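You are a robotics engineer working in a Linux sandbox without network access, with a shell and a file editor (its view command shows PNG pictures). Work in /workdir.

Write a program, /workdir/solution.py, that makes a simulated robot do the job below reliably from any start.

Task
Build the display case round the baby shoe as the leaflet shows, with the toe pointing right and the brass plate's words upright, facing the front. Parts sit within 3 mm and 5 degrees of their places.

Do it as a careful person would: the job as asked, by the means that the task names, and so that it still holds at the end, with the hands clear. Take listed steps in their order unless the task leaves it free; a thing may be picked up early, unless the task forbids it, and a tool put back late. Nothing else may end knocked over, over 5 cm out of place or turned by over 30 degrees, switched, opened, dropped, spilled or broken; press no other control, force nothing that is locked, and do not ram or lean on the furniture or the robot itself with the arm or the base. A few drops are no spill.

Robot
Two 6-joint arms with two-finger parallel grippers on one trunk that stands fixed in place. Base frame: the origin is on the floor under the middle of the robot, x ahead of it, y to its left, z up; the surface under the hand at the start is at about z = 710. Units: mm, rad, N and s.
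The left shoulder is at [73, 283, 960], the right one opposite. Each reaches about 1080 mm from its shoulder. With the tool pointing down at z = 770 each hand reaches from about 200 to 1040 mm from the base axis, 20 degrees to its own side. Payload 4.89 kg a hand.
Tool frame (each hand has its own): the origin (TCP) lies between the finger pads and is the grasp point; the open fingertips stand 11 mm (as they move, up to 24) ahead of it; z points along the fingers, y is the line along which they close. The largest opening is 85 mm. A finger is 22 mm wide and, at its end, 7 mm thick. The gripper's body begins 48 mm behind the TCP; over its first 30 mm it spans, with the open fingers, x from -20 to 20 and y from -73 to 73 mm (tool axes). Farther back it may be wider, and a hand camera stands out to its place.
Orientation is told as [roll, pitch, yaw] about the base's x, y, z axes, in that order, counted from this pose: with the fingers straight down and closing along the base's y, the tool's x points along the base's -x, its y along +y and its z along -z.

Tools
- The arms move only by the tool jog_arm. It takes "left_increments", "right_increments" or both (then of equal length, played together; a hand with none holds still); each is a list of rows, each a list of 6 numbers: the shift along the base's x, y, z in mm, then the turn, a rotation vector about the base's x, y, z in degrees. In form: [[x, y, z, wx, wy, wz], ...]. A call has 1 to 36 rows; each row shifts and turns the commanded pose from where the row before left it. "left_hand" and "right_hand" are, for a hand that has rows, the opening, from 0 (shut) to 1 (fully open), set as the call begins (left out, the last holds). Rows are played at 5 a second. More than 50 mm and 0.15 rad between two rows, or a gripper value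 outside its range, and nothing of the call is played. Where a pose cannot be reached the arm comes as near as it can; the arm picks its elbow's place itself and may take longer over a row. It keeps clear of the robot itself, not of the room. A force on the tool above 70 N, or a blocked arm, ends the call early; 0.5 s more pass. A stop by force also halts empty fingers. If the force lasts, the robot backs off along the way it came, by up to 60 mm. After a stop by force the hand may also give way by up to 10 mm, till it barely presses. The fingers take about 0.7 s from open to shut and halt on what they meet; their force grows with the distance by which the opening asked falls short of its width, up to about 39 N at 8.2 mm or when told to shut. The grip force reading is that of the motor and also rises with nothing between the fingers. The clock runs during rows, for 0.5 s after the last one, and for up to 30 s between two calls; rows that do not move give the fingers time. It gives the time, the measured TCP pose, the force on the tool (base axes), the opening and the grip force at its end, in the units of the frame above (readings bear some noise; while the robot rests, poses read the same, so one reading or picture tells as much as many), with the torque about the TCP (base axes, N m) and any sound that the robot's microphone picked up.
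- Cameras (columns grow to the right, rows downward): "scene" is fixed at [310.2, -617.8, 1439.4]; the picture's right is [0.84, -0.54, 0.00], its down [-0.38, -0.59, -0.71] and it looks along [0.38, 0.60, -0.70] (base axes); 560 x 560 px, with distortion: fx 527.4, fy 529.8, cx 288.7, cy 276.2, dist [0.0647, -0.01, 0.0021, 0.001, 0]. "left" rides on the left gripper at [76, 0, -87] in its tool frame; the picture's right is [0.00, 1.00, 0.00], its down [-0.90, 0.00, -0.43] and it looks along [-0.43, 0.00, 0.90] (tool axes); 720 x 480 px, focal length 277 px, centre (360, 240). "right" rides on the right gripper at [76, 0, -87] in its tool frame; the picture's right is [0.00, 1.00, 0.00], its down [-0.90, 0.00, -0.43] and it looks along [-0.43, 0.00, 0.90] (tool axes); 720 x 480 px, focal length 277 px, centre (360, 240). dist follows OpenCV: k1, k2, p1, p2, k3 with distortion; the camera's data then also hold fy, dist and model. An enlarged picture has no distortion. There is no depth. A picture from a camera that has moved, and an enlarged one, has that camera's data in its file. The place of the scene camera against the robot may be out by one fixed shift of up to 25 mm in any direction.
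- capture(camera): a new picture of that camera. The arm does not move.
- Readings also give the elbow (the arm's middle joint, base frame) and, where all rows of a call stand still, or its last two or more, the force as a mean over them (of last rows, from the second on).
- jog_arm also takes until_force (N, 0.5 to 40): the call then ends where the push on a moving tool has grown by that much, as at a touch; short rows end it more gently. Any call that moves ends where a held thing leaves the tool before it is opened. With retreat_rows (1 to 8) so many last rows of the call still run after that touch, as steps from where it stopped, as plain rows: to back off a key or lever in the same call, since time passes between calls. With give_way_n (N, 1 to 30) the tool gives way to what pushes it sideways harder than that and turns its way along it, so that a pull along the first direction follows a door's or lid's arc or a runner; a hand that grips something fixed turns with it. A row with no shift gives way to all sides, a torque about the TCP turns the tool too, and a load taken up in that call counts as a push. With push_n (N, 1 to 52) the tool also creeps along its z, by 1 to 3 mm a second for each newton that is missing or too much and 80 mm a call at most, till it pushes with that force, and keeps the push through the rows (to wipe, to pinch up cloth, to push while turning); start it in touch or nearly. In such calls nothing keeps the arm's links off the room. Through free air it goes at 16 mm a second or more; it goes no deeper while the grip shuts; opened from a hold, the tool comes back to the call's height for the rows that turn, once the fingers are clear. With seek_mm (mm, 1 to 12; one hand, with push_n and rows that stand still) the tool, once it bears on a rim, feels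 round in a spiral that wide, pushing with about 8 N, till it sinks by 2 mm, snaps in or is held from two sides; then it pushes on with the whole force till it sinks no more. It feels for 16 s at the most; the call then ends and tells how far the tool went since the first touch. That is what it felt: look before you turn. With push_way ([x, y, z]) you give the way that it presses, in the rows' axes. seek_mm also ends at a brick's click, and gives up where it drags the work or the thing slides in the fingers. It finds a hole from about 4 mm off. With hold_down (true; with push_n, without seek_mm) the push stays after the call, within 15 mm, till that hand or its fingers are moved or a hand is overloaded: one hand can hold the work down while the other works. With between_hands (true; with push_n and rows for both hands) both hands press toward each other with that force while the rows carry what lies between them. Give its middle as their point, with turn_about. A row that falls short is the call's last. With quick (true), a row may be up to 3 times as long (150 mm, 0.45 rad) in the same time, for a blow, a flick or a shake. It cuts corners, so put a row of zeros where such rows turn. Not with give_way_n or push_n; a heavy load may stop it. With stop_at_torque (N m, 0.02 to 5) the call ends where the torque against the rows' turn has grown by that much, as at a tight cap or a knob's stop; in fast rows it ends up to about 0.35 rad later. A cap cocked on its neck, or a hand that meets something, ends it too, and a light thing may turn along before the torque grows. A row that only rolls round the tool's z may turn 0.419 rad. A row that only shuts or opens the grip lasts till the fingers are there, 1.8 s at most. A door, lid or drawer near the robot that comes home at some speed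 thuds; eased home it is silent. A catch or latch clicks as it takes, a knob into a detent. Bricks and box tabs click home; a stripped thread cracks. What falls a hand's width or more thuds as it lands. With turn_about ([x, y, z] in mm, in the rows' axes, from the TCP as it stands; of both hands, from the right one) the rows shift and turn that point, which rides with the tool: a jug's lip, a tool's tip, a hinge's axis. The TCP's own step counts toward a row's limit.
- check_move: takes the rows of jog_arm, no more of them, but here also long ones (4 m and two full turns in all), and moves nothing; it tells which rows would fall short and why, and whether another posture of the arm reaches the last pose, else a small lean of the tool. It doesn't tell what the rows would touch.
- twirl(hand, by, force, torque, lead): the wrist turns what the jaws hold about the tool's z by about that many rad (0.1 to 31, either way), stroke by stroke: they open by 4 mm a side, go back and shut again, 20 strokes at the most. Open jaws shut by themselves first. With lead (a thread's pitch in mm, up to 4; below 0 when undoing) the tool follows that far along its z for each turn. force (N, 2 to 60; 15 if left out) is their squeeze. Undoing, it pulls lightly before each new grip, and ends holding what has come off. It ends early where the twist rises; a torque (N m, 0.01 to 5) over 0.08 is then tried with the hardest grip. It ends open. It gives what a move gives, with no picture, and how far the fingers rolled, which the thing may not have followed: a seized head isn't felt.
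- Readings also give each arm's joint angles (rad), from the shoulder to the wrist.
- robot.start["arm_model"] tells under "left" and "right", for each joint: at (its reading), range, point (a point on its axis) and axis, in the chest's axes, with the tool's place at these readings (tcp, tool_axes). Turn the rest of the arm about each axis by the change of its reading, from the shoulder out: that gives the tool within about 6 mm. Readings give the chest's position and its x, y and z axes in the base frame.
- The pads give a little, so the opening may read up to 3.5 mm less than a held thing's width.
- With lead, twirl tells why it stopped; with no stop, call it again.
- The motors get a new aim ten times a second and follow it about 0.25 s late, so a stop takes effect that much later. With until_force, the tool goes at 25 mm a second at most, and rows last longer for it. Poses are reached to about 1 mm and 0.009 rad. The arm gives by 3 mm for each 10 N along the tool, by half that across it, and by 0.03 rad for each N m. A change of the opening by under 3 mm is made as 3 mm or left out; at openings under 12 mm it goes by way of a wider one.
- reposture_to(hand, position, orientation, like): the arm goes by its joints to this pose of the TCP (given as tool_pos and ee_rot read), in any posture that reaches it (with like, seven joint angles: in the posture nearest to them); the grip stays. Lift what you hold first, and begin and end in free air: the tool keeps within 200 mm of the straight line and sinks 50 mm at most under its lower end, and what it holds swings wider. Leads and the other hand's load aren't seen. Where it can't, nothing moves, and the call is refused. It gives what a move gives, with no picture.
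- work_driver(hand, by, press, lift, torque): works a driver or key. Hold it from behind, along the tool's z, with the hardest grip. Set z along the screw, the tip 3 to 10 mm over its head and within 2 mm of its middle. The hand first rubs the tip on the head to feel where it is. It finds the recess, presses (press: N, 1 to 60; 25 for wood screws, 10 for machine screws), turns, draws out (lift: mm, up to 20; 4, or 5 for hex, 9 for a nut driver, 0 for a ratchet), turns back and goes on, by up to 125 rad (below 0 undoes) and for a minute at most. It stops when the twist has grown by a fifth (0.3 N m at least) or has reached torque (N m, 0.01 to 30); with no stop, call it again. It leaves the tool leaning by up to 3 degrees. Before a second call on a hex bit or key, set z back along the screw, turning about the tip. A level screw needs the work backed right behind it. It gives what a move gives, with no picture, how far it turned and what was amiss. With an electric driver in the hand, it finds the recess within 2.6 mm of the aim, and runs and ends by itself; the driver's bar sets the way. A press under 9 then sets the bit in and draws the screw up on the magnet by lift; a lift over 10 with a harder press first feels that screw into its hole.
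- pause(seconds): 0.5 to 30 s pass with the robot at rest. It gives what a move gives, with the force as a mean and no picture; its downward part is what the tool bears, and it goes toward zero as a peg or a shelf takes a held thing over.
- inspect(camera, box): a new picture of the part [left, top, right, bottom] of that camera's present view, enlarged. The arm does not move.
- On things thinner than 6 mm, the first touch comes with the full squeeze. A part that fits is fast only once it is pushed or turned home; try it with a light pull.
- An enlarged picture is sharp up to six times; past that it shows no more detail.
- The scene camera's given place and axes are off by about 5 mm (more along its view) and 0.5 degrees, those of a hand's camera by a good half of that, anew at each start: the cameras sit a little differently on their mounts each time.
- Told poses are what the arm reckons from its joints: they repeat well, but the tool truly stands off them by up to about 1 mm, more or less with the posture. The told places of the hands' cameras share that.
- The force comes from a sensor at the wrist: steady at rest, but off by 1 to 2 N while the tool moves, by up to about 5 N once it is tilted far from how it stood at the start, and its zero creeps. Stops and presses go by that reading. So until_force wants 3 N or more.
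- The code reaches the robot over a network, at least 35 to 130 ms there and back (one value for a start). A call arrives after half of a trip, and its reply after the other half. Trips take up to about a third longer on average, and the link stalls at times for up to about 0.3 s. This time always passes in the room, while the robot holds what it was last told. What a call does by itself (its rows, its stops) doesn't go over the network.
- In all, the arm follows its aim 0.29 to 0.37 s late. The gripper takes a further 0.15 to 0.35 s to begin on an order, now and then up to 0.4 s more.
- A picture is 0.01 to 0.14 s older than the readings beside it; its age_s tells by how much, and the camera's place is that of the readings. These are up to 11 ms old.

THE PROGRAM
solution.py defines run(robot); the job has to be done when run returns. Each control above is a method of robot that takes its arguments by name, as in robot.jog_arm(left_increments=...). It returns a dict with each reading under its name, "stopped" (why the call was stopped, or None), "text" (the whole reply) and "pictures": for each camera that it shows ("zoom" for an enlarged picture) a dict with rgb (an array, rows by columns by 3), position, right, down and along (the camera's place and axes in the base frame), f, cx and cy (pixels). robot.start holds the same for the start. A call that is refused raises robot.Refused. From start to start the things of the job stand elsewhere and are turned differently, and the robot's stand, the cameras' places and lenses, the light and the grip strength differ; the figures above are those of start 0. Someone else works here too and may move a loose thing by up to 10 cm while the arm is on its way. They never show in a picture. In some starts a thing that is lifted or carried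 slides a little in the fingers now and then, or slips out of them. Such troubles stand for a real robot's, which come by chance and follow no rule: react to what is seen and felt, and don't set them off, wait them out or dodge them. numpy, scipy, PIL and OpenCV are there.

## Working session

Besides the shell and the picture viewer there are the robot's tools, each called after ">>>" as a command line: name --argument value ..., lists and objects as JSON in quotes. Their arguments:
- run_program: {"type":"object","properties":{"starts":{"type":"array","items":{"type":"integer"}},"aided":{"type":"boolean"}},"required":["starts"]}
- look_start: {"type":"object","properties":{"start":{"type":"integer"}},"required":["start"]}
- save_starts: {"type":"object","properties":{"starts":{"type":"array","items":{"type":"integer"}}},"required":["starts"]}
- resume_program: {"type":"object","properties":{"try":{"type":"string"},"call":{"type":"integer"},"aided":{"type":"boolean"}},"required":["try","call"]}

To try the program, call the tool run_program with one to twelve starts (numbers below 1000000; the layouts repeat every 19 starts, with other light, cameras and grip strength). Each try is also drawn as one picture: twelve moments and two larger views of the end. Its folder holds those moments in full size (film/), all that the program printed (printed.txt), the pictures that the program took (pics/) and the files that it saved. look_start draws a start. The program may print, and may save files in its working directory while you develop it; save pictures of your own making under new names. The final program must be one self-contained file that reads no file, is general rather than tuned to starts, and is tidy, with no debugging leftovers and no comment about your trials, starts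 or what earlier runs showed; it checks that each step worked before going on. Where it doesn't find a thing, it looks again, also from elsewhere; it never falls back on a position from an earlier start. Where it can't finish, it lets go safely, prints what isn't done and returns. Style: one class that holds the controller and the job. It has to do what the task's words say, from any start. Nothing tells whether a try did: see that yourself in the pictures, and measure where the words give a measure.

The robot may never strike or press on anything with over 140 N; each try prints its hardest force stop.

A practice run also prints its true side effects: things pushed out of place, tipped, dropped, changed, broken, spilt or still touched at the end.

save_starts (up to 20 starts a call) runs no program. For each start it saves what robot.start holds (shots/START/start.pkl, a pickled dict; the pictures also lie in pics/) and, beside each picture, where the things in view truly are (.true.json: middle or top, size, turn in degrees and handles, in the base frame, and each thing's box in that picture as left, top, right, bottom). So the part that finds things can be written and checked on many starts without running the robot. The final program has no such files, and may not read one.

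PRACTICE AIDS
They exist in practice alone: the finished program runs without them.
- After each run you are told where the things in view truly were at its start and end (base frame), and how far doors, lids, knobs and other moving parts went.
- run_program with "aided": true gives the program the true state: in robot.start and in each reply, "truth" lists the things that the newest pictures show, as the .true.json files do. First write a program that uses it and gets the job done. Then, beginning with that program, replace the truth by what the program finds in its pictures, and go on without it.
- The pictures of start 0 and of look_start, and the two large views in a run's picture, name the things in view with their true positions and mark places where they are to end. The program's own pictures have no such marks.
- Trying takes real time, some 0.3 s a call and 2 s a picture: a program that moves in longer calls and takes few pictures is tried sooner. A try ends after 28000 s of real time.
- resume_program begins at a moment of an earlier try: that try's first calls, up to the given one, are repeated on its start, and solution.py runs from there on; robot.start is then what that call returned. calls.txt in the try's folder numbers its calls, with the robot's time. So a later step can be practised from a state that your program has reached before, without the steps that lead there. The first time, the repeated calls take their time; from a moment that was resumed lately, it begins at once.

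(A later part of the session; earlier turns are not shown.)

```bash
cd /workdir && ls && ls src dev && wc -l src/*.py && cat src/00_head.py src/10_geometry.py src/20_shapes.py src/25_kit.py
```

```text
__pycache__
dev
pics
runs
shots
solution.py
src
start0
dev:
X_left0.pkl
_rs.py
_x.py
a.png
b.png
c.png
collect.py
collect2.py
core.py
d.png
d10.py
d11.py
d12.py
d2.py
d3.py
d4.py
d5.py
d6.py
d7.py
d8.py
d9.py
d_plinth.py
drops.py
final.py
fits
kin.py
leaf4.png
lib.py
log.py
m_left_0.png
m_left_1.png
m_right_0.png
m_right_1.png
m_scene_0.png
m_scene_1.png
mk.sh
mont.py
ov.py
rs.sh
s_rest.py
s_x.py
shoe1.py
shoe2.py
sm.py
t_hunt.py
t_plan.py
t_search.py
tr.py
util.py

src:
00_head.py
10_geometry.py
20_shapes.py
25_kit.py
30_vision.py
35_locate.py
40_base.py
50_find.py
60_build.py
   28 src/00_head.py
  114 src/10_geometry.py
  148 src/20_shapes.py
   62 src/25_kit.py
  197 src/30_vision.py
  103 src/35_locate.py
  129 src/40_base.py
  129 src/50_find.py
  287 src/60_build.py
 1197 total
"""Builds the display case round the baby shoe."""
from collections import namedtuple
from functools import cache
from itertools import product
from types import SimpleNamespace

import cv2
import numpy as np
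from numpy.linalg import inv, norm
from scipy.interpolate import CubicSpline
from scipy.ndimage import distance_transform_edt, gaussian_filter1d, maximum_filter, uniform_filter1d
from scipy.optimize import least_squares
from scipy.spatial.transform import Rotation

SIDE = {"left": 1, "right": -1}
OTHER = {"left": "right", "right": "left"}
FULL_OPENING = 85.0
ARM_STRETCH, WRIST_OFFSET, WRIST_LINK, WRIST_TO_TCP = 808.0, 127.0, 100.0, 242.0
TABLE_HEIGHT, SAFE_HEIGHT, HEADROOM = 710.0, 890.0, 17.0
ATTEMPTS = 6

Shape = namedtuple("Shape", "points ways faces solids spots")
Kind = namedtuple("Kind", "shape outline pressed bounds turns width entry grips")
View = namedtuple("View", "image pose f centre screens")
Fit = namedtuple("Fit", "pose support count")
Plan = namedtuple("Plan", "hand grip spin")


# ---------------------------------------------------------------- geometry

def frame(pos=(0, 0, 0), yaw=0.0, pitch=0.0, roll=0.0):
    """A 4x4 pose; the angles are degrees about the fixed x, y and z axes."""
    pose = np.eye(4)
    pose[:3, :3] = Rotation.from_euler("xyz", [roll, pitch, yaw], degrees=True).as_matrix()
    pose[:3, 3] = pos
    return pose


def nudge(delta):
    """The pose of a shift (mm) and a rotation vector (rad)."""
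    pose = np.eye(4)
    pose[:3, :3] = Rotation.from_rotvec(delta[3:]).as_matrix()
    pose[:3, 3] = delta[:3]
    return pose


def delta_of(pose):
    return np.r_[pose[:3, 3], Rotation.from_matrix(pose[:3, :3]).as_rotvec()]


def apply(pose, points):
    return np.asarray(points, float) @ pose[:3, :3].T + pose[:3, 3]


def shifted(pose, shift):
    return frame(shift) @ pose


def raised(pose, height):
    """The pose, lifted to the height if it is below it."""
    return shifted(pose, [0, 0, max(0.0, height - pose[2, 3])])


def between(start, end, pace):
    """Poses from one pose to another, at most the pace (mm) and 7.5 degrees apart."""
    a, b = (np.r_[p[:3, 3], Rotation.from_matrix(p[:3, :3]).as_euler("xyz", degrees=True)[::-1]] for p in (start, end))
    count = int(np.ceil(max(1, norm((b - a)[:3]) / pace, np.abs(b - a)[3:].sum() / 7.5)))
    return [frame(values[:3], *values[3:]) for values in np.linspace(a, b, count + 1)[1:]]


def yaw_of(pose):
    return np.degrees(np.arctan2(pose[1, 0], pose[0, 0]))


def tilt_of(pose):
    return np.degrees(np.arccos(np.clip(pose[2, 2], -1, 1)))


def wrap(angle, period=360.0):
    return (angle + period / 2) % period - period / 2


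def path_edges(corners, z, closed=True):
    """The edges along a list of (x, y) corners at one height."""
    points = [(x, y, z) for x, y in corners]
    return list(zip(points, points[1:] + points[:1] if closed else points[1:]))


def smooth_path(knots, steps, ends="natural"):
    return CubicSpline(np.arange(len(knots)), knots, bc_type=ends)(np.arange((len(knots) - 1) * steps + 1) / steps)


def rectangle(hx, hy, x=0.0, y=0.0):
    return [(x - hx, y - hy), (x + hx, y - hy), (x + hx, y + hy), (x - hx, y + hy)]


def uprights(corners, z0, z1):
    return [((x, y, z0), (x, y, z1)) for x, y in corners]


def solid(hx, hy, z0, z1, x=0.0, y=0.0):
    return (x - hx, y - hy, z0), (x + hx, y + hy, z1)


def corners_of(pose, solids, margin=0.0):
    """The corners of one box round all the boxes."""
    return apply(pose, list(product(*zip(solids[:, 0].min(0) - margin, solids[:, 1].max(0) + margin))))


def gap(first, second):
    """The room between two sets of boxes, each given as (pose, boxes); negative where they overlap."""
    a, b = first[0][:3, :3].T, second[0][:3, :3].T
    axes = np.vstack([a, b, np.cross(a[:, None], b).reshape(9, 3)])
    axes = axes[norm(axes, axis=1) > 0.05]
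    axes = (axes / norm(axes, axis=1, keepdims=True)).T
    middles = [apply(pose, boxes.mean(1)) @ axes for pose, boxes in (first, second)]
    halves = [(boxes[:, 1] - boxes[:, 0]) / 2 @ np.abs(pose[:3, :3].T @ axes) for pose, boxes in (first, second)]
    return (np.abs(middles[0][:, None] - middles[1]) - halves[0][:, None] - halves[1]).max(2).min()


def block_edges(hx, hy, z0, z1, x=0.0, y=0.0):
    corners = rectangle(hx, hy, x, y)
    return path_edges(corners, z0) + path_edges(corners, z1) + uprights(corners, z0, z1)


def spots(colour, xs, ys, zs):
    """A grid of points that show a colour."""
    return [(*point, *colour) for point in product(xs, ys, zs)]


def make_shape(edges, solids, spacing, fine=None, paint=()):
    """Sample points along the edges (short ones more finely), with the boxes that can hide them."""
    points, ways = [], []
    for a, b in np.array(edges, float):
        length = norm(b - a)
        count = max(1, round(length / (fine if fine and length < 8 else spacing)))
        points += [a + (b - a) * (k + 0.5) / count for k in range(count)]
        ways += [(b - a) / length] * count
    return Shape(np.array(points), np.array(ways), np.zeros((len(points), 3)),
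                 np.array(solids, float).reshape(-1, 2, 3), np.array(paint, float).reshape(-1, 5))


# ---------------------------------------------------------------- the kit
# A part's frame has its origin in the middle of its underside, x from front to back and z up.
# The plinth's origin is the middle of the case, on top of the stone. Lengths are in mm.

BOARD_HEIGHT, PLINTH_HEIGHT, PAD_HEIGHT, POST_HEIGHT = 8.0, 24.0, 18.0, 100.0
LID_SKIRT, LID_REST = 6.0, 5.0
SOCKET_X, SOCKET_Y, SLOT_X, PLINTH_FRONT = 50.0, 88.0, -78.0, -88.0
SKIN = 0.04
RACKS = ((25, 60, 30), (25, -60, 30), (75, 20, 53), (125, 20, 53))

# Colours as log(red / green) and log(green / blue).
STONE, BRASS, PLY, OAK, WALNUT = (0.01, 0.02), (0.25, 0.95), (0.11, 0.31), (0.29, 0.45), (0.3, 0.48)
FELT, CANVAS, LACE, GLASS, BLUE = (0.7, -0.06), (0.14, 0.84), (0.06, 0.12), (-0.1, 0.03), (-0.3, -0.22)


def plinth_shape():
    """The brass fittings: four sockets, the frame for the pad and the slot for the plate."""
    outer, mouth, inner, gap = 12.45, 10.53, 9.35, 2.8
    edges, solids = [], [solid(80, 112, -PLINTH_HEIGHT, 0, -8)]
    for sx, sy in rectangle(1, 1):
        def placed(corners):
            return [(sx * (SOCKET_X + x), sy * (SOCKET_Y + y)) for x, y in corners]
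        for r, z in ((outer, 0), (outer, 9.9), (mouth, 9.9), (inner, 8.6), (inner, 0)):
            edges += path_edges(placed([(-r, gap), (-r, r), (r, r), (r, -r), (gap, -r)]), z, False)
            edges += path_edges(placed([(-r, -gap), (-r, -r), (-gap, -r)]), z, False)
        for r, top in ((mouth, 9.9), (inner, 8.6)):
            for wall in (((r, -outer), (outer, outer)), ((-outer, r), (outer, outer)),
                         ((-outer, gap), (-r, outer)), ((-outer, -outer), (-r, -gap)),
                         ((gap, -outer), (outer, -r)), ((-outer, -outer), (-gap, -r))):
                ends = np.array(placed(wall))
                solids.append(((*ends.min(0), 0), (*ends.max(0), top)))
    for x, hx, hy, top in ((0, 32.78, 70.78, 4.9), (SLOT_X, 5.05, 38.75, 8.9)):
        for inset, z in ((0, 0), (0, top), (1.63, top), (3.12, top - 1.6), (3.12, 0)):
            edges += path_edges(rectangle(hx - inset, hy - inset, x), z)
        for wall, z in ((1.63, top), (3.12, top - 1.6)):
            for side in (-1, 1):
                solids += [solid(wall / 2, hy, 0, z, x + side * (hx - wall / 2)),
                           solid(hx, wall / 2, 0, z, x, side * (hy - wall / 2))]
    paint = spots(STONE, (-75, -50, -20, 0, 20, 50), (-55, 55), [0]) + spots(STONE, (-75, -20, 20), (-95, 95), [0])
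    return make_shape(edges, solids, 3.0, paint=paint)


def stone_shape():
    """The plinth as it shows from afar."""
    fittings = plinth_shape()
    edges = path_edges(rectangle(80, 112, -8), -1) + path_edges(rectangle(32, 70), 4)
    edges += path_edges(rectangle(5, 38, SLOT_X), 8)
    for x, y in rectangle(SOCKET_X, SOCKET_Y):
        edges += path_edges(rectangle(12, 12, x, y), 8)
    return make_shape(edges, fittings.solids[:1], 10.0, paint=fittings.spots)


def board_shape():
    """The board with the racks in which the panes wait."""
    edges = path_edges(rectangle(150, 120), 0)
    for x, y, half in RACKS:
        edges += path_edges(rectangle(8, half, x, y), 16)
    paint = spots(PLY, (-140, -70, -10), (-105, -60, 0, 60, 105), [0]) + spots(PLY, (50, 100), (-100, 0, 110), [0])
    return make_shape(edges, [solid(150, 120, -BOARD_HEIGHT, 0)], 10.0, paint=paint)


def post_shape():
    """A square post with a groove in each side; the grooves flare out at the top."""
    core, groove, mouth, crown, half, shoulder = 5.03, 1.83, 3.03, 8.03, 9.0, POST_HEIGHT - 2
    edges, solids = [], [solid(core, core, 0, POST_HEIGHT)]
    for sx, sy in rectangle(1, 1):
        rib = [(sx * x, sy * y) for x, y in
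               ((core, groove), (half, groove), (half, half), (groove, half), (groove, core))]
        top = [(sx * x, sy * y) for x, y in
               ((core, 0), (core, mouth), (crown, mouth), (crown, crown), (mouth, crown), (mouth, core), (0, core))]
        edges += path_edges(top, POST_HEIGHT, False) + path_edges(rib, shoulder, False) + path_edges(rib, 0, False)
        edges += uprights(rib[1:4], 0, shoulder)
        for low, high, z in ((groove, half, shoulder), (mouth, crown, POST_HEIGHT)):
            solids.append(solid((high - low) / 2, (high - low) / 2, 0, z, sx * (high + low) / 2, sy * (high + low) / 2))
    paint = spots(WALNUT, (-9.1, 9.1), (-5.5, 5.5), (20, 50, 80)) + spots(WALNUT, (-5.5, 5.5), (-9.1, 9.1), (20, 50, 80))
    return make_shape(edges, solids, 4.0, 1.5, paint + spots(WALNUT, (-3, 3), (-3, 3), [POST_HEIGHT]))


def shoe_shape(squash=1.0):
    """The sole, the rim of the opening and the tongue with its label; the toe points along -y.
    The sole shows only on the side that faces the eye. A grip squashes the shoe across its width."""
    welt = smooth_path([(0.3, -59.5), (16.3, -53.3), (24.5, -38.4), (23.5, -20.6), (15.7, 1.9), (15.1, 23.8),
                        (15.7, 43.7), (8.6, 55.6), (0.8, 57.5), (-7.9, 56.2), (-16, 45.5), (-17.8, 23.6),
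                        (-20.5, 3.8), (-25.3, -19), (-22.7, -37.8), (-13, -52.6), (0.3, -59.5)], 6, "periodic")
    welt = np.c_[welt, 11.9 + 3 * np.maximum(0, (-welt[:, 1] - 15) / 45) ** 2]
    outward = np.cross(np.gradient(welt, axis=0), [0, 0, 1])
    sole = welt + 1.3 * outward / norm(outward, axis=1, keepdims=True) - [0, 0, 10.2]
    rim = smooth_path([(13.7, 23.9, 34.9), (13.7, 35.8, 33.8), (9.6, 49.2, 39.5), (0.8, 52.8, 42.4),
                       (-10.2, 49.4, 39.8), (-14.2, 35.7, 33.7), (-14.4, 24.5, 34.8)], 5)
    tongue = smooth_path([(13.4, 22.9, 43.4), (7.6, 22.6, 47.7), (-0.2, 23.1, 49.6), (-9, 22.7, 47.8),
                          (-15.3, 22.8, 43.4)], 3)
    label = [(4.6, 10.7, 41.9), (4.2, 17.7, 46.7), (-6.6, 17.7, 46.7), (-6.2, 10.7, 41.9)]
    paint = spots(CANVAS, (-12, 0, 12), (-48, -38, -28), [23]) + spots(LACE, [0], (-15, -10), [32])
    paint += spots(LACE, (-8, 0, 8), (4, 21), [43]) + spots(STONE, (-6, 6), (32, 44), [38])
    solids = [solid(13, 51, 0, 17), solid(20, 15, 0, 19, 0, -28), solid(13, 32, 0, 28, -1, 18), solid(12, 9, 0, 39, -1, 12)]
    edges = [edge for path in (welt, sole, rim, tongue, label) for edge in zip(path, path[1:])]
    shape = make_shape(edges, solids, 2.5, paint=paint)
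    _, y, z = shape.points.T
    slope = np.where(z < 8, -0.2, np.interp(y, [-35, -15, 20], [0.8, 0.3, 0.0]))
    faces = (np.cross(shape.ways, [0, 0, 1]) + slope[:, None] * [0, 0, 1]) * (z < 20)[:, None]
    return shape._replace(points=shape.points * [squash, 1, 1], faces=faces)


def pad_shape():
    edges = path_edges(rectangle(28.6, 66.6), 0.4) + path_edges(rectangle(28.6, 66.6), PAD_HEIGHT - 0.4)
    paint = spots(FELT, (-22, 0, 22), np.linspace(-60, 60, 5), (0, PAD_HEIGHT))
    return make_shape(edges + uprights(rectangle(28.6, 66.6), 1, PAD_HEIGHT - 1),
                      [solid(28.6, 66.6, 0.4, PAD_HEIGHT - 0.4)], 3.0, paint=paint)


def sheet_shape(half, height, colour):
    """A sheet, 3 mm thick. Glass is clear but for its rim."""
    edges = block_edges(1.5, half, 0, height)
    paint = spots(colour, [0], np.linspace(-0.9, 0.9, 7) * half, [height])
    if colour == GLASS:
        rim = [solid(1.5, SKIN, 0, height, 0, y) for y in (-half, half)]
        return make_shape(edges, rim + [solid(1.5, half, z - SKIN, z + SKIN) for z in (0, height)], 3.0, 0.75, paint)
    paint += spots(colour, (-1.6, 1.6), np.linspace(-0.9, 0.9, 5) * half, (0.6 * height, 0.9 * height))
    return make_shape(edges, [solid(1.5, half, 0, height)], 3.0, 0.75, paint)


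def lid_shape():
    """The lid has a skirt that reaches down round the posts, and a round knob."""
    ring = np.array([(np.cos(a), np.sin(a)) for a in np.arange(16) * np.pi / 8])
    edges = path_edges(rectangle(64.2, 101.9), 13.9) + path_edges(10 * ring, 37.1) + path_edges(12.1 * ring, 35.1)
    edges += [((x, -99.5, 0), (x, 99.5, 0)) for x in (-64.5, 64.5)] + [((-61.5, y, 0), (61.5, y, 0)) for y in (-102.5, 102.5)]
    paint = spots(OAK, (-55, -30, 30, 55), np.linspace(-92, 92, 5), [14])
    return make_shape(edges, [solid(64.2, 101.9, 0, 13.9), solid(8.4, 8.4, 13.9, 35)], 4.0, paint=paint)


def fingertip_lead(opening):
    """How far the fingertips stand ahead of the grasp point."""
    return np.sqrt(57.5 ** 2 - (opening / 2 - 5.7) ** 2) - 33.0


def hand_solids(opening):
    """Boxes round the gripper and its camera. The hand's frame has z toward the wrist and
    y along the jaws' travel; the camera is on its -x side."""
    half, tip = opening / 2, -fingertip_lead(opening)
    solids = [solid(20, 38, 60, 90), solid(38, 38, 85, 240), solid(12, 18, 85, 135, 47), solid(20, 18, 90, 128, -86)]
    for depth, inner, outer, z0, z1 in ((11, half, half + 8, tip, tip + 20),
                                        (11.5, half, half + 14, tip + 20, tip + 40),
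                                        (13.5, half, half + 31, tip + 40, tip + 62),
                                        (11, half + 15, max(68, half + 31), tip + 55, 95),
                                        (19.5, half, half + 14, tip + 42, 48),
                                        (19.5, min(half, 7), half + 14, 48, 85)):
        solids += [solid(depth, (outer - inner) / 2, z0, z1, 0, side * (outer + inner) / 2) for side in (-1, 1)]
    return np.array(solids, float)


def grips(points, yaws, pitches):
    """Poses of the hand, best first, that bring the middle of the fingertips' pads to one of the points."""
    return [(rank, frame(point, yaw, pitch) @ frame((0, 0, 12)))
            for rank, (pitch, point) in enumerate(product(pitches, points)) for yaw in yaws]


def kind(shape, bounds, turns=(0,), width=0.0, entry=0.0, holds=(), outline=None, pressed=None):
    """A sort of thing: its edges, the room it takes, the turns that leave it looking the same,
    its width between the jaws, the height over its seat at which it enters, and its grips."""
    return Kind(shape, outline or shape, pressed or shape, np.array(bounds, float), turns, width, entry, holds)


def thing(name, sort, place=None, home=None):
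    """One thing, with its place on the plinth and the place on the board where it comes packed."""
    return SimpleNamespace(name=name, kind=sort, place=place, home=home, pose=None, fitted=False)


def pane_kind(half, colour, offsets):
    return kind(sheet_shape(half, 99, colour), [solid(1.5, half, 0, 99)], (0, 180), 3, POST_HEIGHT,
                grips([(0, y, 86) for y in offsets], [-90], (-25, -35, -12)))


def make_plinth():
    fittings = [solid(12.5, 12.5, 0, 10, x, y) for x, y in rectangle(SOCKET_X, SOCKET_Y)]
    fittings += [solid(32.8, 70.8, 0, 5), solid(5, 38.8, 0, 9, SLOT_X), solid(80, 112, -PLINTH_HEIGHT, 0, -8)]
    return thing("plinth", kind(plinth_shape(), fittings, outline=stone_shape()))


def make_board():
    rails = [solid(3, half, 0, 16, x + side, y) for x, y, half in RACKS for side in (-5.1, 5.1)]
    return thing("pane board", kind(board_shape(), rails + [solid(150, 120, -BOARD_HEIGHT, 0)]))


def make_parts():
    """The parts in the leaflet's order."""
    pad = kind(pad_shape(), [solid(29, 67, 0, PAD_HEIGHT)], (0, 180), 58, 5,
               grips([(0, y, 15) for y in (0, -12, 12, -24, 24, -36, 36)], [-90], [0]))
    plate = kind(sheet_shape(35, 32, BRASS), [solid(1.5, 35, 0, 32)], (0,), 3, 9, grips([(0, 0, 30.5)], (-90, 90), [0]))
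    shoe = kind(shoe_shape(), [solid(26.5, 30, 0, 30, 0, -30), solid(20, 30, 0, 50, -1, 30)], (0,), 39, 0,
                grips([(-2, y, 18) for y in (0, 12)], (-90, 90), (0, -15)), pressed=shoe_shape(0.86))
    post = kind(post_shape(), [solid(9, 9, 0, POST_HEIGHT)], (0, 90, 180, 270), 18, 10,
                grips([(0, 0, 86)], [0], (-25, -35, -12, -45)))
    lid = kind(lid_shape(), [solid(64.5, 102.5, 0, 14), solid(12, 12, 14, 37)], (0, 180), 24, LID_SKIRT,
               grips([(0, 0, 31)], (0, 90), (-20, -30, -8)))
    long_pane, back_panel = (pane_kind(82.5, colour, (30, 10)) for colour in (GLASS, BLUE))
    short_pane = pane_kind(44.5, GLASS, (5,))
    return [thing("felt pad", pad, frame(), frame((-110, -35, 0))),
            thing("brass plate", plate, frame((SLOT_X, 0, 0))),
            thing("baby shoe", shoe, frame((0, 0, PAD_HEIGHT))),
            thing("back right post", post, frame((SOCKET_X, -SOCKET_Y, 0)), frame((-40, -90, 0))),
            thing("back left post", post, frame((SOCKET_X, SOCKET_Y, 0)), frame((-40, -30, 0))),
            thing("front right post", post, frame((-SOCKET_X, -SOCKET_Y, 0)), frame((-40, 30, 0))),
            thing("front left post", post, frame((-SOCKET_X, SOCKET_Y, 0)), frame((-40, 90, 0))),
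            thing("long pane", long_pane, frame((-SOCKET_X, 0, 0)), frame((75, 20, 0))),
            thing("back panel", back_panel, frame((SOCKET_X, 0, 0)), frame((125, 20, 0))),
            thing("right pane", short_pane, frame((0, -SOCKET_Y, 0), 90), frame((25, -60, 0))),
            thing("left pane", short_pane, frame((0, SOCKET_Y, 0), 90), frame((25, 60, 0))),
            thing("lid", lid, frame((0, 0, POST_HEIGHT - LID_SKIRT)))]
```

```bash
cd /workdir && cat src/30_vision.py src/35_locate.py
```

```text
# ---------------------------------------------------------------- vision

def project(view, points):
    """Pixel indices and depths of points given in the view's frame of reference."""
    local = apply(inv(view.pose), points)
    depth = np.maximum(local[..., 2], 1e-3)
    return view.centre + view.f * local[..., :2] / depth[..., None], depth


def lookup(image, pixels):
    flat = pixels.reshape(pixels.shape[0], -1, 2).astype(np.float32)
    values = cv2.remap(image, flat, None, cv2.INTER_LINEAR, borderMode=cv2.BORDER_REPLICATE)
    return values.reshape(pixels.shape[:-1] + image.shape[2:])


def hidden(eye, points, pose, solids, margin):
    """Which points lie behind the boxes (grown by the margin) as seen from the eye."""
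    if not len(solids):
        return np.zeros(len(points), bool)
    eye = apply(inv(pose), eye)
    rays = apply(inv(pose), points) - eye
    rays = np.where(np.abs(rays) < 1e-9, 1e-9, rays)[:, None]
    a, b = (solids[:, 0] - margin - eye) / rays, (solids[:, 1] + margin - eye) / rays
    enter, leave = np.minimum(a, b).max(2), np.maximum(a, b).min(2)
    return ((enter < leave) & (enter < 1) & (leave > 0)).any(1)


def exposed(eye, shape, pose, points=None):
    """Which of the shape's edge points (or other points of it) the shape itself leaves in sight."""
    if points is not None:
        return ~hidden(eye, apply(pose, points), pose, shape.solids, -0.99 * SKIN)
    facing = ((apply(inv(pose), eye) - shape.points) * shape.faces).sum(1) >= 0
    return facing & exposed(eye, shape, pose, shape.points)


def visible(view, shape, pose, others=(), points=None):
    """Which of the shape's edge points (or other points of it) the view shows."""
    eye = view.pose[:3, 3]
    seen = exposed(eye, shape, pose, points)
    points = apply(pose, shape.points if points is None else points)
    pixels, depth = project(view, points)
    seen &= (depth > 15) & ((pixels > 6) & (pixels < np.array(view.image.shape[1::-1]) - 7)).all(1)
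    for other_pose, solids in [*view.screens, *others]:
        seen[seen] = ~hidden(eye, points[seen], other_pose, solids, 0.4)
    return seen


def changed(pose, pivot, delta):
    """The pose after a small change in the axes of a pivot that rides with it."""
    return pose @ pivot @ nudge(delta) @ inv(pivot)


def edge_profiles(view, shape, pose, pivot, seen, reach):
    """Edge strength across each visible edge point, in half pixels out to the reach,
    and how far each point moves across its edge for a small change of the pose about the pivot."""
    local, ways = shape.points[seen], shape.ways[seen]
    pixels, _ = project(view, apply(pose, local))
    along = project(view, apply(pose, local + 0.5 * ways))[0] - pixels
    along /= np.maximum(norm(along, axis=1, keepdims=True), 1e-9)
    across = along[:, ::-1] * [-1, 1]
    steps = np.array([0.1, 0.1, 0.1, 1e-3, 1e-3, 1e-3])
    slopes = np.stack([((project(view, apply(changed(pose, pivot, d), local))[0] - pixels) * across).sum(1)
                       for d in np.diag(steps)], 1) / steps
    offsets = np.arange(-2 * reach - 2, 2 * reach + 3) / 2
    line = pixels[:, None] + offsets[:, None] * across[:, None]
    colours = np.mean([lookup(view.image, line + k * along[:, None]) for k in (-3, -1.5, 0, 1.5, 3)], 0)
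    light = uniform_filter1d(colours.mean(2), 17, axis=1)[:, 2:-2] + 25
    return norm(colours[:, 4:] - colours[:, :-4], axis=2) / light, slopes


def sweep(views, shape, pose, pivot, spans, others=()):
    """The pose on a grid of small changes, spans = {axis: (half range, step)}, with the most edge."""
    axes = list(spans)
    ticks = [np.arange(-round(half / step), round(half / step) + 1) * step for half, step in spans.values()]
    trials = np.zeros((np.prod([len(t) for t in ticks]), 6))
    trials[:, axes] = np.stack(np.meshgrid(*ticks, indexing="ij"), -1).reshape(len(trials), -1)
    score = np.zeros(len(trials))
    for view in views:
        seen = visible(view, shape, pose, others)
        if seen.sum() < 8:
            continue
        seen[np.flatnonzero(seen)[np.random.default_rng(0).permutation(seen.sum())[300:]]] = False
        _, slopes = edge_profiles(view, shape, pose, pivot, seen, 1)
        reach = int(min((np.abs(slopes[:, axes]) @ [half for half, _ in spans.values()]).max(), 400)) + 2
        strength, _ = edge_profiles(view, shape, pose, pivot, seen, reach)
        coarse = np.median(norm(slopes[:, axes] * [step for _, step in spans.values()], axis=1))
        strength = gaussian_filter1d(strength / (strength + 0.12), max(0.5, 0.6 * coarse), axis=1)
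        rows = np.arange(len(strength))
        for k in range(0, len(trials), 4000):
            cells = np.rint(2 * (trials[k:k + 4000] @ slopes.T + reach)).astype(int)
            score[k:k + 4000] += strength[rows, np.clip(cells, 0, 4 * reach)].sum(1)
    strayed = ((trials[:, axes] / [half for half, _ in spans.values()]) ** 2).mean(1)
    return changed(pose, pivot, trials[np.argmax(score * (1 - 0.03 * strayed))])


def refine(views, shape, pose, pivot, sigmas, others=(), prior=None, gates=(4, 3, 2, 1.5, 1.2, 1.2)):
    """Pull the shape's edges onto the pictures' edges. The sigmas (mm and rad, in the pivot's axes)
    tell how far the pose may stray from the prior. Gives the pose and the share of edges found."""
    prior = pose if prior is None else prior
    stiffness = np.diag(1 / np.maximum(sigmas, 1e-6) ** 2)
    support, count = 0.0, 0
    for gate in gates:
        normal, pull = stiffness.copy(), -stiffness @ delta_of(inv(prior @ pivot) @ pose @ pivot)
        hits, count = 0, 0
        for view in views:
            seen = visible(view, shape, pose, others)
            if not seen.any():
                continue
            reach = int(2 * gate) + 2
            strength, slopes = edge_profiles(view, shape, pose, pivot, seen, reach)
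            left, mid, right = strength[:, :-2], strength[:, 1:-1], strength[:, 2:]
            bend = np.minimum(left - 2 * mid + right, -1e-9)
            offsets = (np.arange(1, 4 * reach) + np.clip(0.5 * (left - right) / bend, -0.5, 0.5)) / 2 - reach
            merit = ((mid >= left) & (mid > right)) * mid ** 2 / (mid ** 2 + 0.08 ** 2)
            merit = merit * np.exp(-0.5 * (offsets / gate) ** 2)
            best = np.arange(len(merit)), merit.argmax(1)
            weight, miss = merit[best] ** 2, offsets[best]
            normal += slopes.T * weight @ slopes
            pull += slopes.T * weight @ miss
            hits += (merit[best] > 0.25).sum()
            count += len(miss)
        pose = changed(pose, pivot, np.linalg.solve(normal, pull))
        support = hits / max(count, 1)
    return Fit(pose, support, count)


def colour_match(colours, colour):
    logs = np.log(colours + 8)
    return np.exp(-0.5 * (((logs[..., :2] - logs[..., 1:] - colour) / (0.1 + 0.15 * norm(colour, axis=-1, keepdims=True))) ** 2).sum(-1))


def paint_match(view, shape, pose, others=()):
    """How well the view shows the shape's colours, from 0 to 1."""
    shown = shape.spots[visible(view, shape, pose, others, shape.spots[:, :3])]
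    if not len(shown):
        return 0.5
    return colour_match(lookup(view.image, project(view, apply(pose, shown[:, :3]))[0]), shown[:, 3:]).mean()


def search(view, shape, centre, reach, postures, count=5, step=2.0):
    """The likeliest poses of a shape within reach of the centre. Each posture gives a turn and a height;
    the picture is redrawn as seen from above at each height and the shape's edges and colours slid over it."""
    cells = int(reach / step)
    rim = int(norm(shape.points, axis=1).max() / step) + 2
    ticks = np.arange(-cells - rim, cells + rim + 1) * step
    xs, ys = np.meshgrid(centre[0] + ticks, centre[1] + ticks, indexing="ij")
    eye = view.pose[:3, 3]
    image = cv2.GaussianBlur(view.image, (0, 0), 0.3 * step * view.f / norm(eye - [*centre[:2], TABLE_HEIGHT]))
    outline = np.ones(image.shape[:2], np.float32)
    outline[[0, -1]] = outline[:, [0, -1]] = 0
    for pose, solids in view.screens:
        for box in solids:
            corners, depths = project(view, apply(pose, list(product(*box.T))))
            if depths.max() > 15:
                cv2.fillConvexPoly(outline, cv2.convexHull(np.clip(corners, -5000, 5000).astype(np.int32)), 0)

    @cache
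    def layer(height):
        pixels = project(view, np.dstack([xs, ys, np.full_like(xs, height)]))[0]
        colours = lookup(image, pixels)
        dx, dy = np.gradient(np.log(colours + 25), axis=(0, 1))
        return colours, lookup(outline, pixels), (dx * dx).sum(2), (dx * dy).sum(2), (dy * dy).sum(2)

    @cache
    def feature(height, kind):
        colours, clear, xx, xy, yy = layer(height)
        if isinstance(kind, tuple):
            return (colour_match(colours, np.array(kind)) * clear).astype(np.float32)
        heading = np.arctan2(ys - eye[1], xs - eye[0]) if kind == "upright" else kind * np.pi / 12
        nx, ny = -np.sin(heading), np.cos(heading)
        across = np.maximum(nx * nx * xx + 2 * nx * ny * xy + ny * ny * yy, 0)
        edge = np.sqrt(across) * (across / (xx + yy + 1e-9)) ** 2
        edge = cv2.dilate((clear * edge / (edge + 0.06)).astype(np.float32), np.ones((2, 2)))
        return edge - 0.5 * cv2.blur(edge, (11, 11))

    best, chosen = np.full((2 * cells + 1,) * 2, -1, np.float32), np.zeros((2 * cells + 1,) * 2, int)
    for index, posture in enumerate(postures):
        pose = shifted(posture, [*centre[:2], 0])
        seen = np.flatnonzero(exposed(eye, shape, pose))
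        seen = seen[::len(seen) // 150 + 1]
        ways = shape.ways[seen] @ posture[:3, :3].T
        kinds = ["upright" if abs(z) > 0.8 else round(np.arctan2(y, x) * 12 / np.pi) % 12 for x, y, z in ways]
        shown = shape.spots[exposed(eye, shape, pose, shape.spots[:, :3])]
        score = np.zeros_like(best)
        for points, keys, weight in ((shape.points[seen], kinds, 1.0), (shown[:, :3], map(tuple, shown[:, 3:]), 0.5)):
            for (x, y, z), key in zip(apply(posture, points), keys):
                row, column = rim + round(x / step), rim + round(y / step)
                window = feature(4 * round(z / 4), key)[row:row + len(best), column:column + len(best)]
                cv2.scaleAdd(window, weight / len(points), score, score)
        chosen[score > best] = index
        best = np.maximum(best, score)
    poses = []
    for _ in range(count):
        row, column = np.unravel_index(best.argmax(), best.shape)
        poses.append(shifted(postures[chosen[row, column]], [xs[row + rim, 0], ys[0, column + rim], 0]))
        best[max(row - 4, 0):row + 5, max(column - 4, 0):column + 5] = -1
    return poses
def edges_in_space(views, points):
    """For each point, how well the views agree that an edge runs through it, and the way that edge runs.
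    An edge in a picture spans a plane with the eye; the planes of a real edge meet in one line."""
    upper = np.triu_indices(3)
    total = np.zeros((*points.shape[:-1], 6), np.float32)
    for view in views:
        down, right = np.gradient(np.log(view.image + 25), axis=(0, 1))
        rows, columns = np.indices(view.image.shape[:2])[..., None]
        normals = np.stack([right, down, -(right * (columns - view.centre[0]) + down * (rows - view.centre[1])) / view.f], -1)
        normals = (normals @ view.pose[:3, :3].T).astype(np.float32)
        planes = cv2.GaussianBlur((normals[..., upper[0]] * normals[..., upper[1]]).sum(2), (0, 0), 1.0)
        planes /= planes[..., [0, 3, 5]].sum(2, keepdims=True) + EDGE_FLOOR ** 2
        planes[[0, -1]] = planes[:, [0, -1]] = 0
        pixels = project(view, points)[0]
        total += np.concatenate([lookup(half, pixels) for half in np.dsplit(planes, 2)], -1)
    likely = total[..., [0, 3, 5]].sum(-1) > 1.8
    tensors = np.zeros((likely.sum(), 3, 3))
    tensors[:, *upper] = total[likely]
    values, vectors = np.linalg.eigh(tensors, "U")
    strength, ways = np.zeros(points.shape[:-1]), np.zeros(points.shape, np.float32)
    strength[likely], ways[likely] = values @ [-SPREAD, 1, 1], vectors[:, :, 0]
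    return strength, ways

EDGE_FLOOR, SPREAD, LEVEL = 0.05, 6, 0.52

def hunt(views, shape, centre, reach, taken, count=12, step=2.0):
    """The likeliest poses of a shape that may lie any way round, within reach of the centre. Edges of the
    shape are laid on edges found in space, outside the boxes that are taken, and the best tries are honed."""
    ticks = np.arange(-reach, reach, step)
    points = np.stack(np.meshgrid(centre[0] + ticks, centre[1] + ticks, TABLE_HEIGHT + np.arange(2, 200, step), indexing="ij"), -1)
    strength, ways = edges_in_space(views, points)
    found = (strength > LEVEL * len(views)) & (strength > 0.9 * maximum_filter(strength, 3))
    for pose, boxes in taken:
        local = apply(inv(pose), points[found])[:, None]
        found[found] = ~((local > boxes[:, 0] - 1.8) & (local < boxes[:, 1] + 1.8)).all(2).any(1)
    if not found.any():
        return []
    distance, nearest = distance_transform_edt(~found, step, return_indices=True)
    field = ways[tuple(nearest)] * np.exp(-distance / 24)[..., None].astype(np.float32)
    field[[0, -1]] = field[:, [0, -1]] = field[:, :, -1] = 0
    chance = np.random.default_rng(0)
    some = chance.permutation(len(shape.points))[:64]

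    def edge_rate(turns, places):
        cells = (shape.points[some] @ turns.mT + places[:, None] - points[0, 0, 0]) / step
        near = field[tuple(np.clip(np.rint(cells).astype(int), 0, np.array(found.shape) - 1).transpose(2, 0, 1))]
        return ((near * (shape.ways[some] @ turns.mT)).sum(2) ** 6).mean(1) * (cells[..., 2].min(1) > -5)

    def rate(turns, places):
        painted = shape.spots[:, :3] @ turns.mT + places[:, None]
        paint = [colour_match(lookup(view.image, project(view, painted)[0]), shape.spots[:, 3:]) for view in views]
        return edge_rate(turns, places) * (0.5 + np.mean(paint, (0, 2)))

    def along(directions):
        across = np.cross(directions, chance.normal(size=directions.shape))
        across /= norm(across, axis=1, keepdims=True)
        return np.stack([directions, across, np.cross(directions, across)], 2)

    tries = []
    for _ in range(40):
        ours, theirs = chance.integers(len(shape.points), size=10000), chance.integers(found.sum(), size=10000)
        turns = along(ways[found][theirs] * chance.choice([-1, 1], (10000, 1))) @ along(shape.ways[ours]).mT
        places = points[found][theirs] - (turns @ shape.points[ours, :, None])[..., 0]
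        good = np.argsort(edge_rate(turns, places))[-400:]
        tries += [(turns[k], places[k]) for k in good[np.argsort(rate(turns[good], places[good]))[-20:]]]
    turns, places = map(np.array, zip(*tries))
    middle = shape.points.mean(0)
    radius = norm(shape.points - middle, axis=1).max()
    rates = rate(turns, places)
    for size in np.linspace(3, 0.7, 100):
        new_turns = Rotation.from_rotvec(chance.normal(0, 1.5 * size / radius, places.shape)).as_matrix() @ turns
        new_places = places + (turns - new_turns) @ middle + chance.normal(0, size, places.shape)
        new_rates = rate(new_turns, new_places)
        better = new_rates > rates
        turns[better], places[better], rates[better] = new_turns[better], new_places[better], new_rates[better]
    poses = []
    while len(poses) < count and rates.max() > 0:
        best = rates.argmax()
        poses.append(np.r_[np.c_[turns[best], places[best]], [[0, 0, 0, 1]]])
        middles = places + turns @ middle
        alike = np.abs(np.einsum("nij,ij->nj", turns, turns[best])).min(1) > 0.97
        DEBUG.append(rates[best])
        rates[alike & (norm(middles - middles[best], axis=1) < 8)] = 0
    DEBUG.append(points[found])
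    return poses

def hone(views, shape, pose, others=()):
    """Fits a shape that may be a few mm and degrees off in any way."""
    pivot = frame(shape.points.mean(0))
    arms = np.abs(apply(inv(pivot), shape.points)).max(0)
    turns = 3 / np.sqrt((arms ** 2).sum() - arms ** 2)
    fit = Fit(pose, 0.0, 0)
    for _ in range(2):
        for axis in np.argsort(arms):
            spans = {other + 3: (turns[other], turns[other] / 6) for other in range(3) if other != axis}
            pose = sweep(views, shape, pose, pivot, {axis: (6, 0.5), **spans}, others)
        new = refine(views, shape, pose, pivot, np.r_[4, 4, 4, turns], others)
        fit, pose = max(fit, new, key=lambda f: f.support), new.pose
    return fit


DEBUG = []
```

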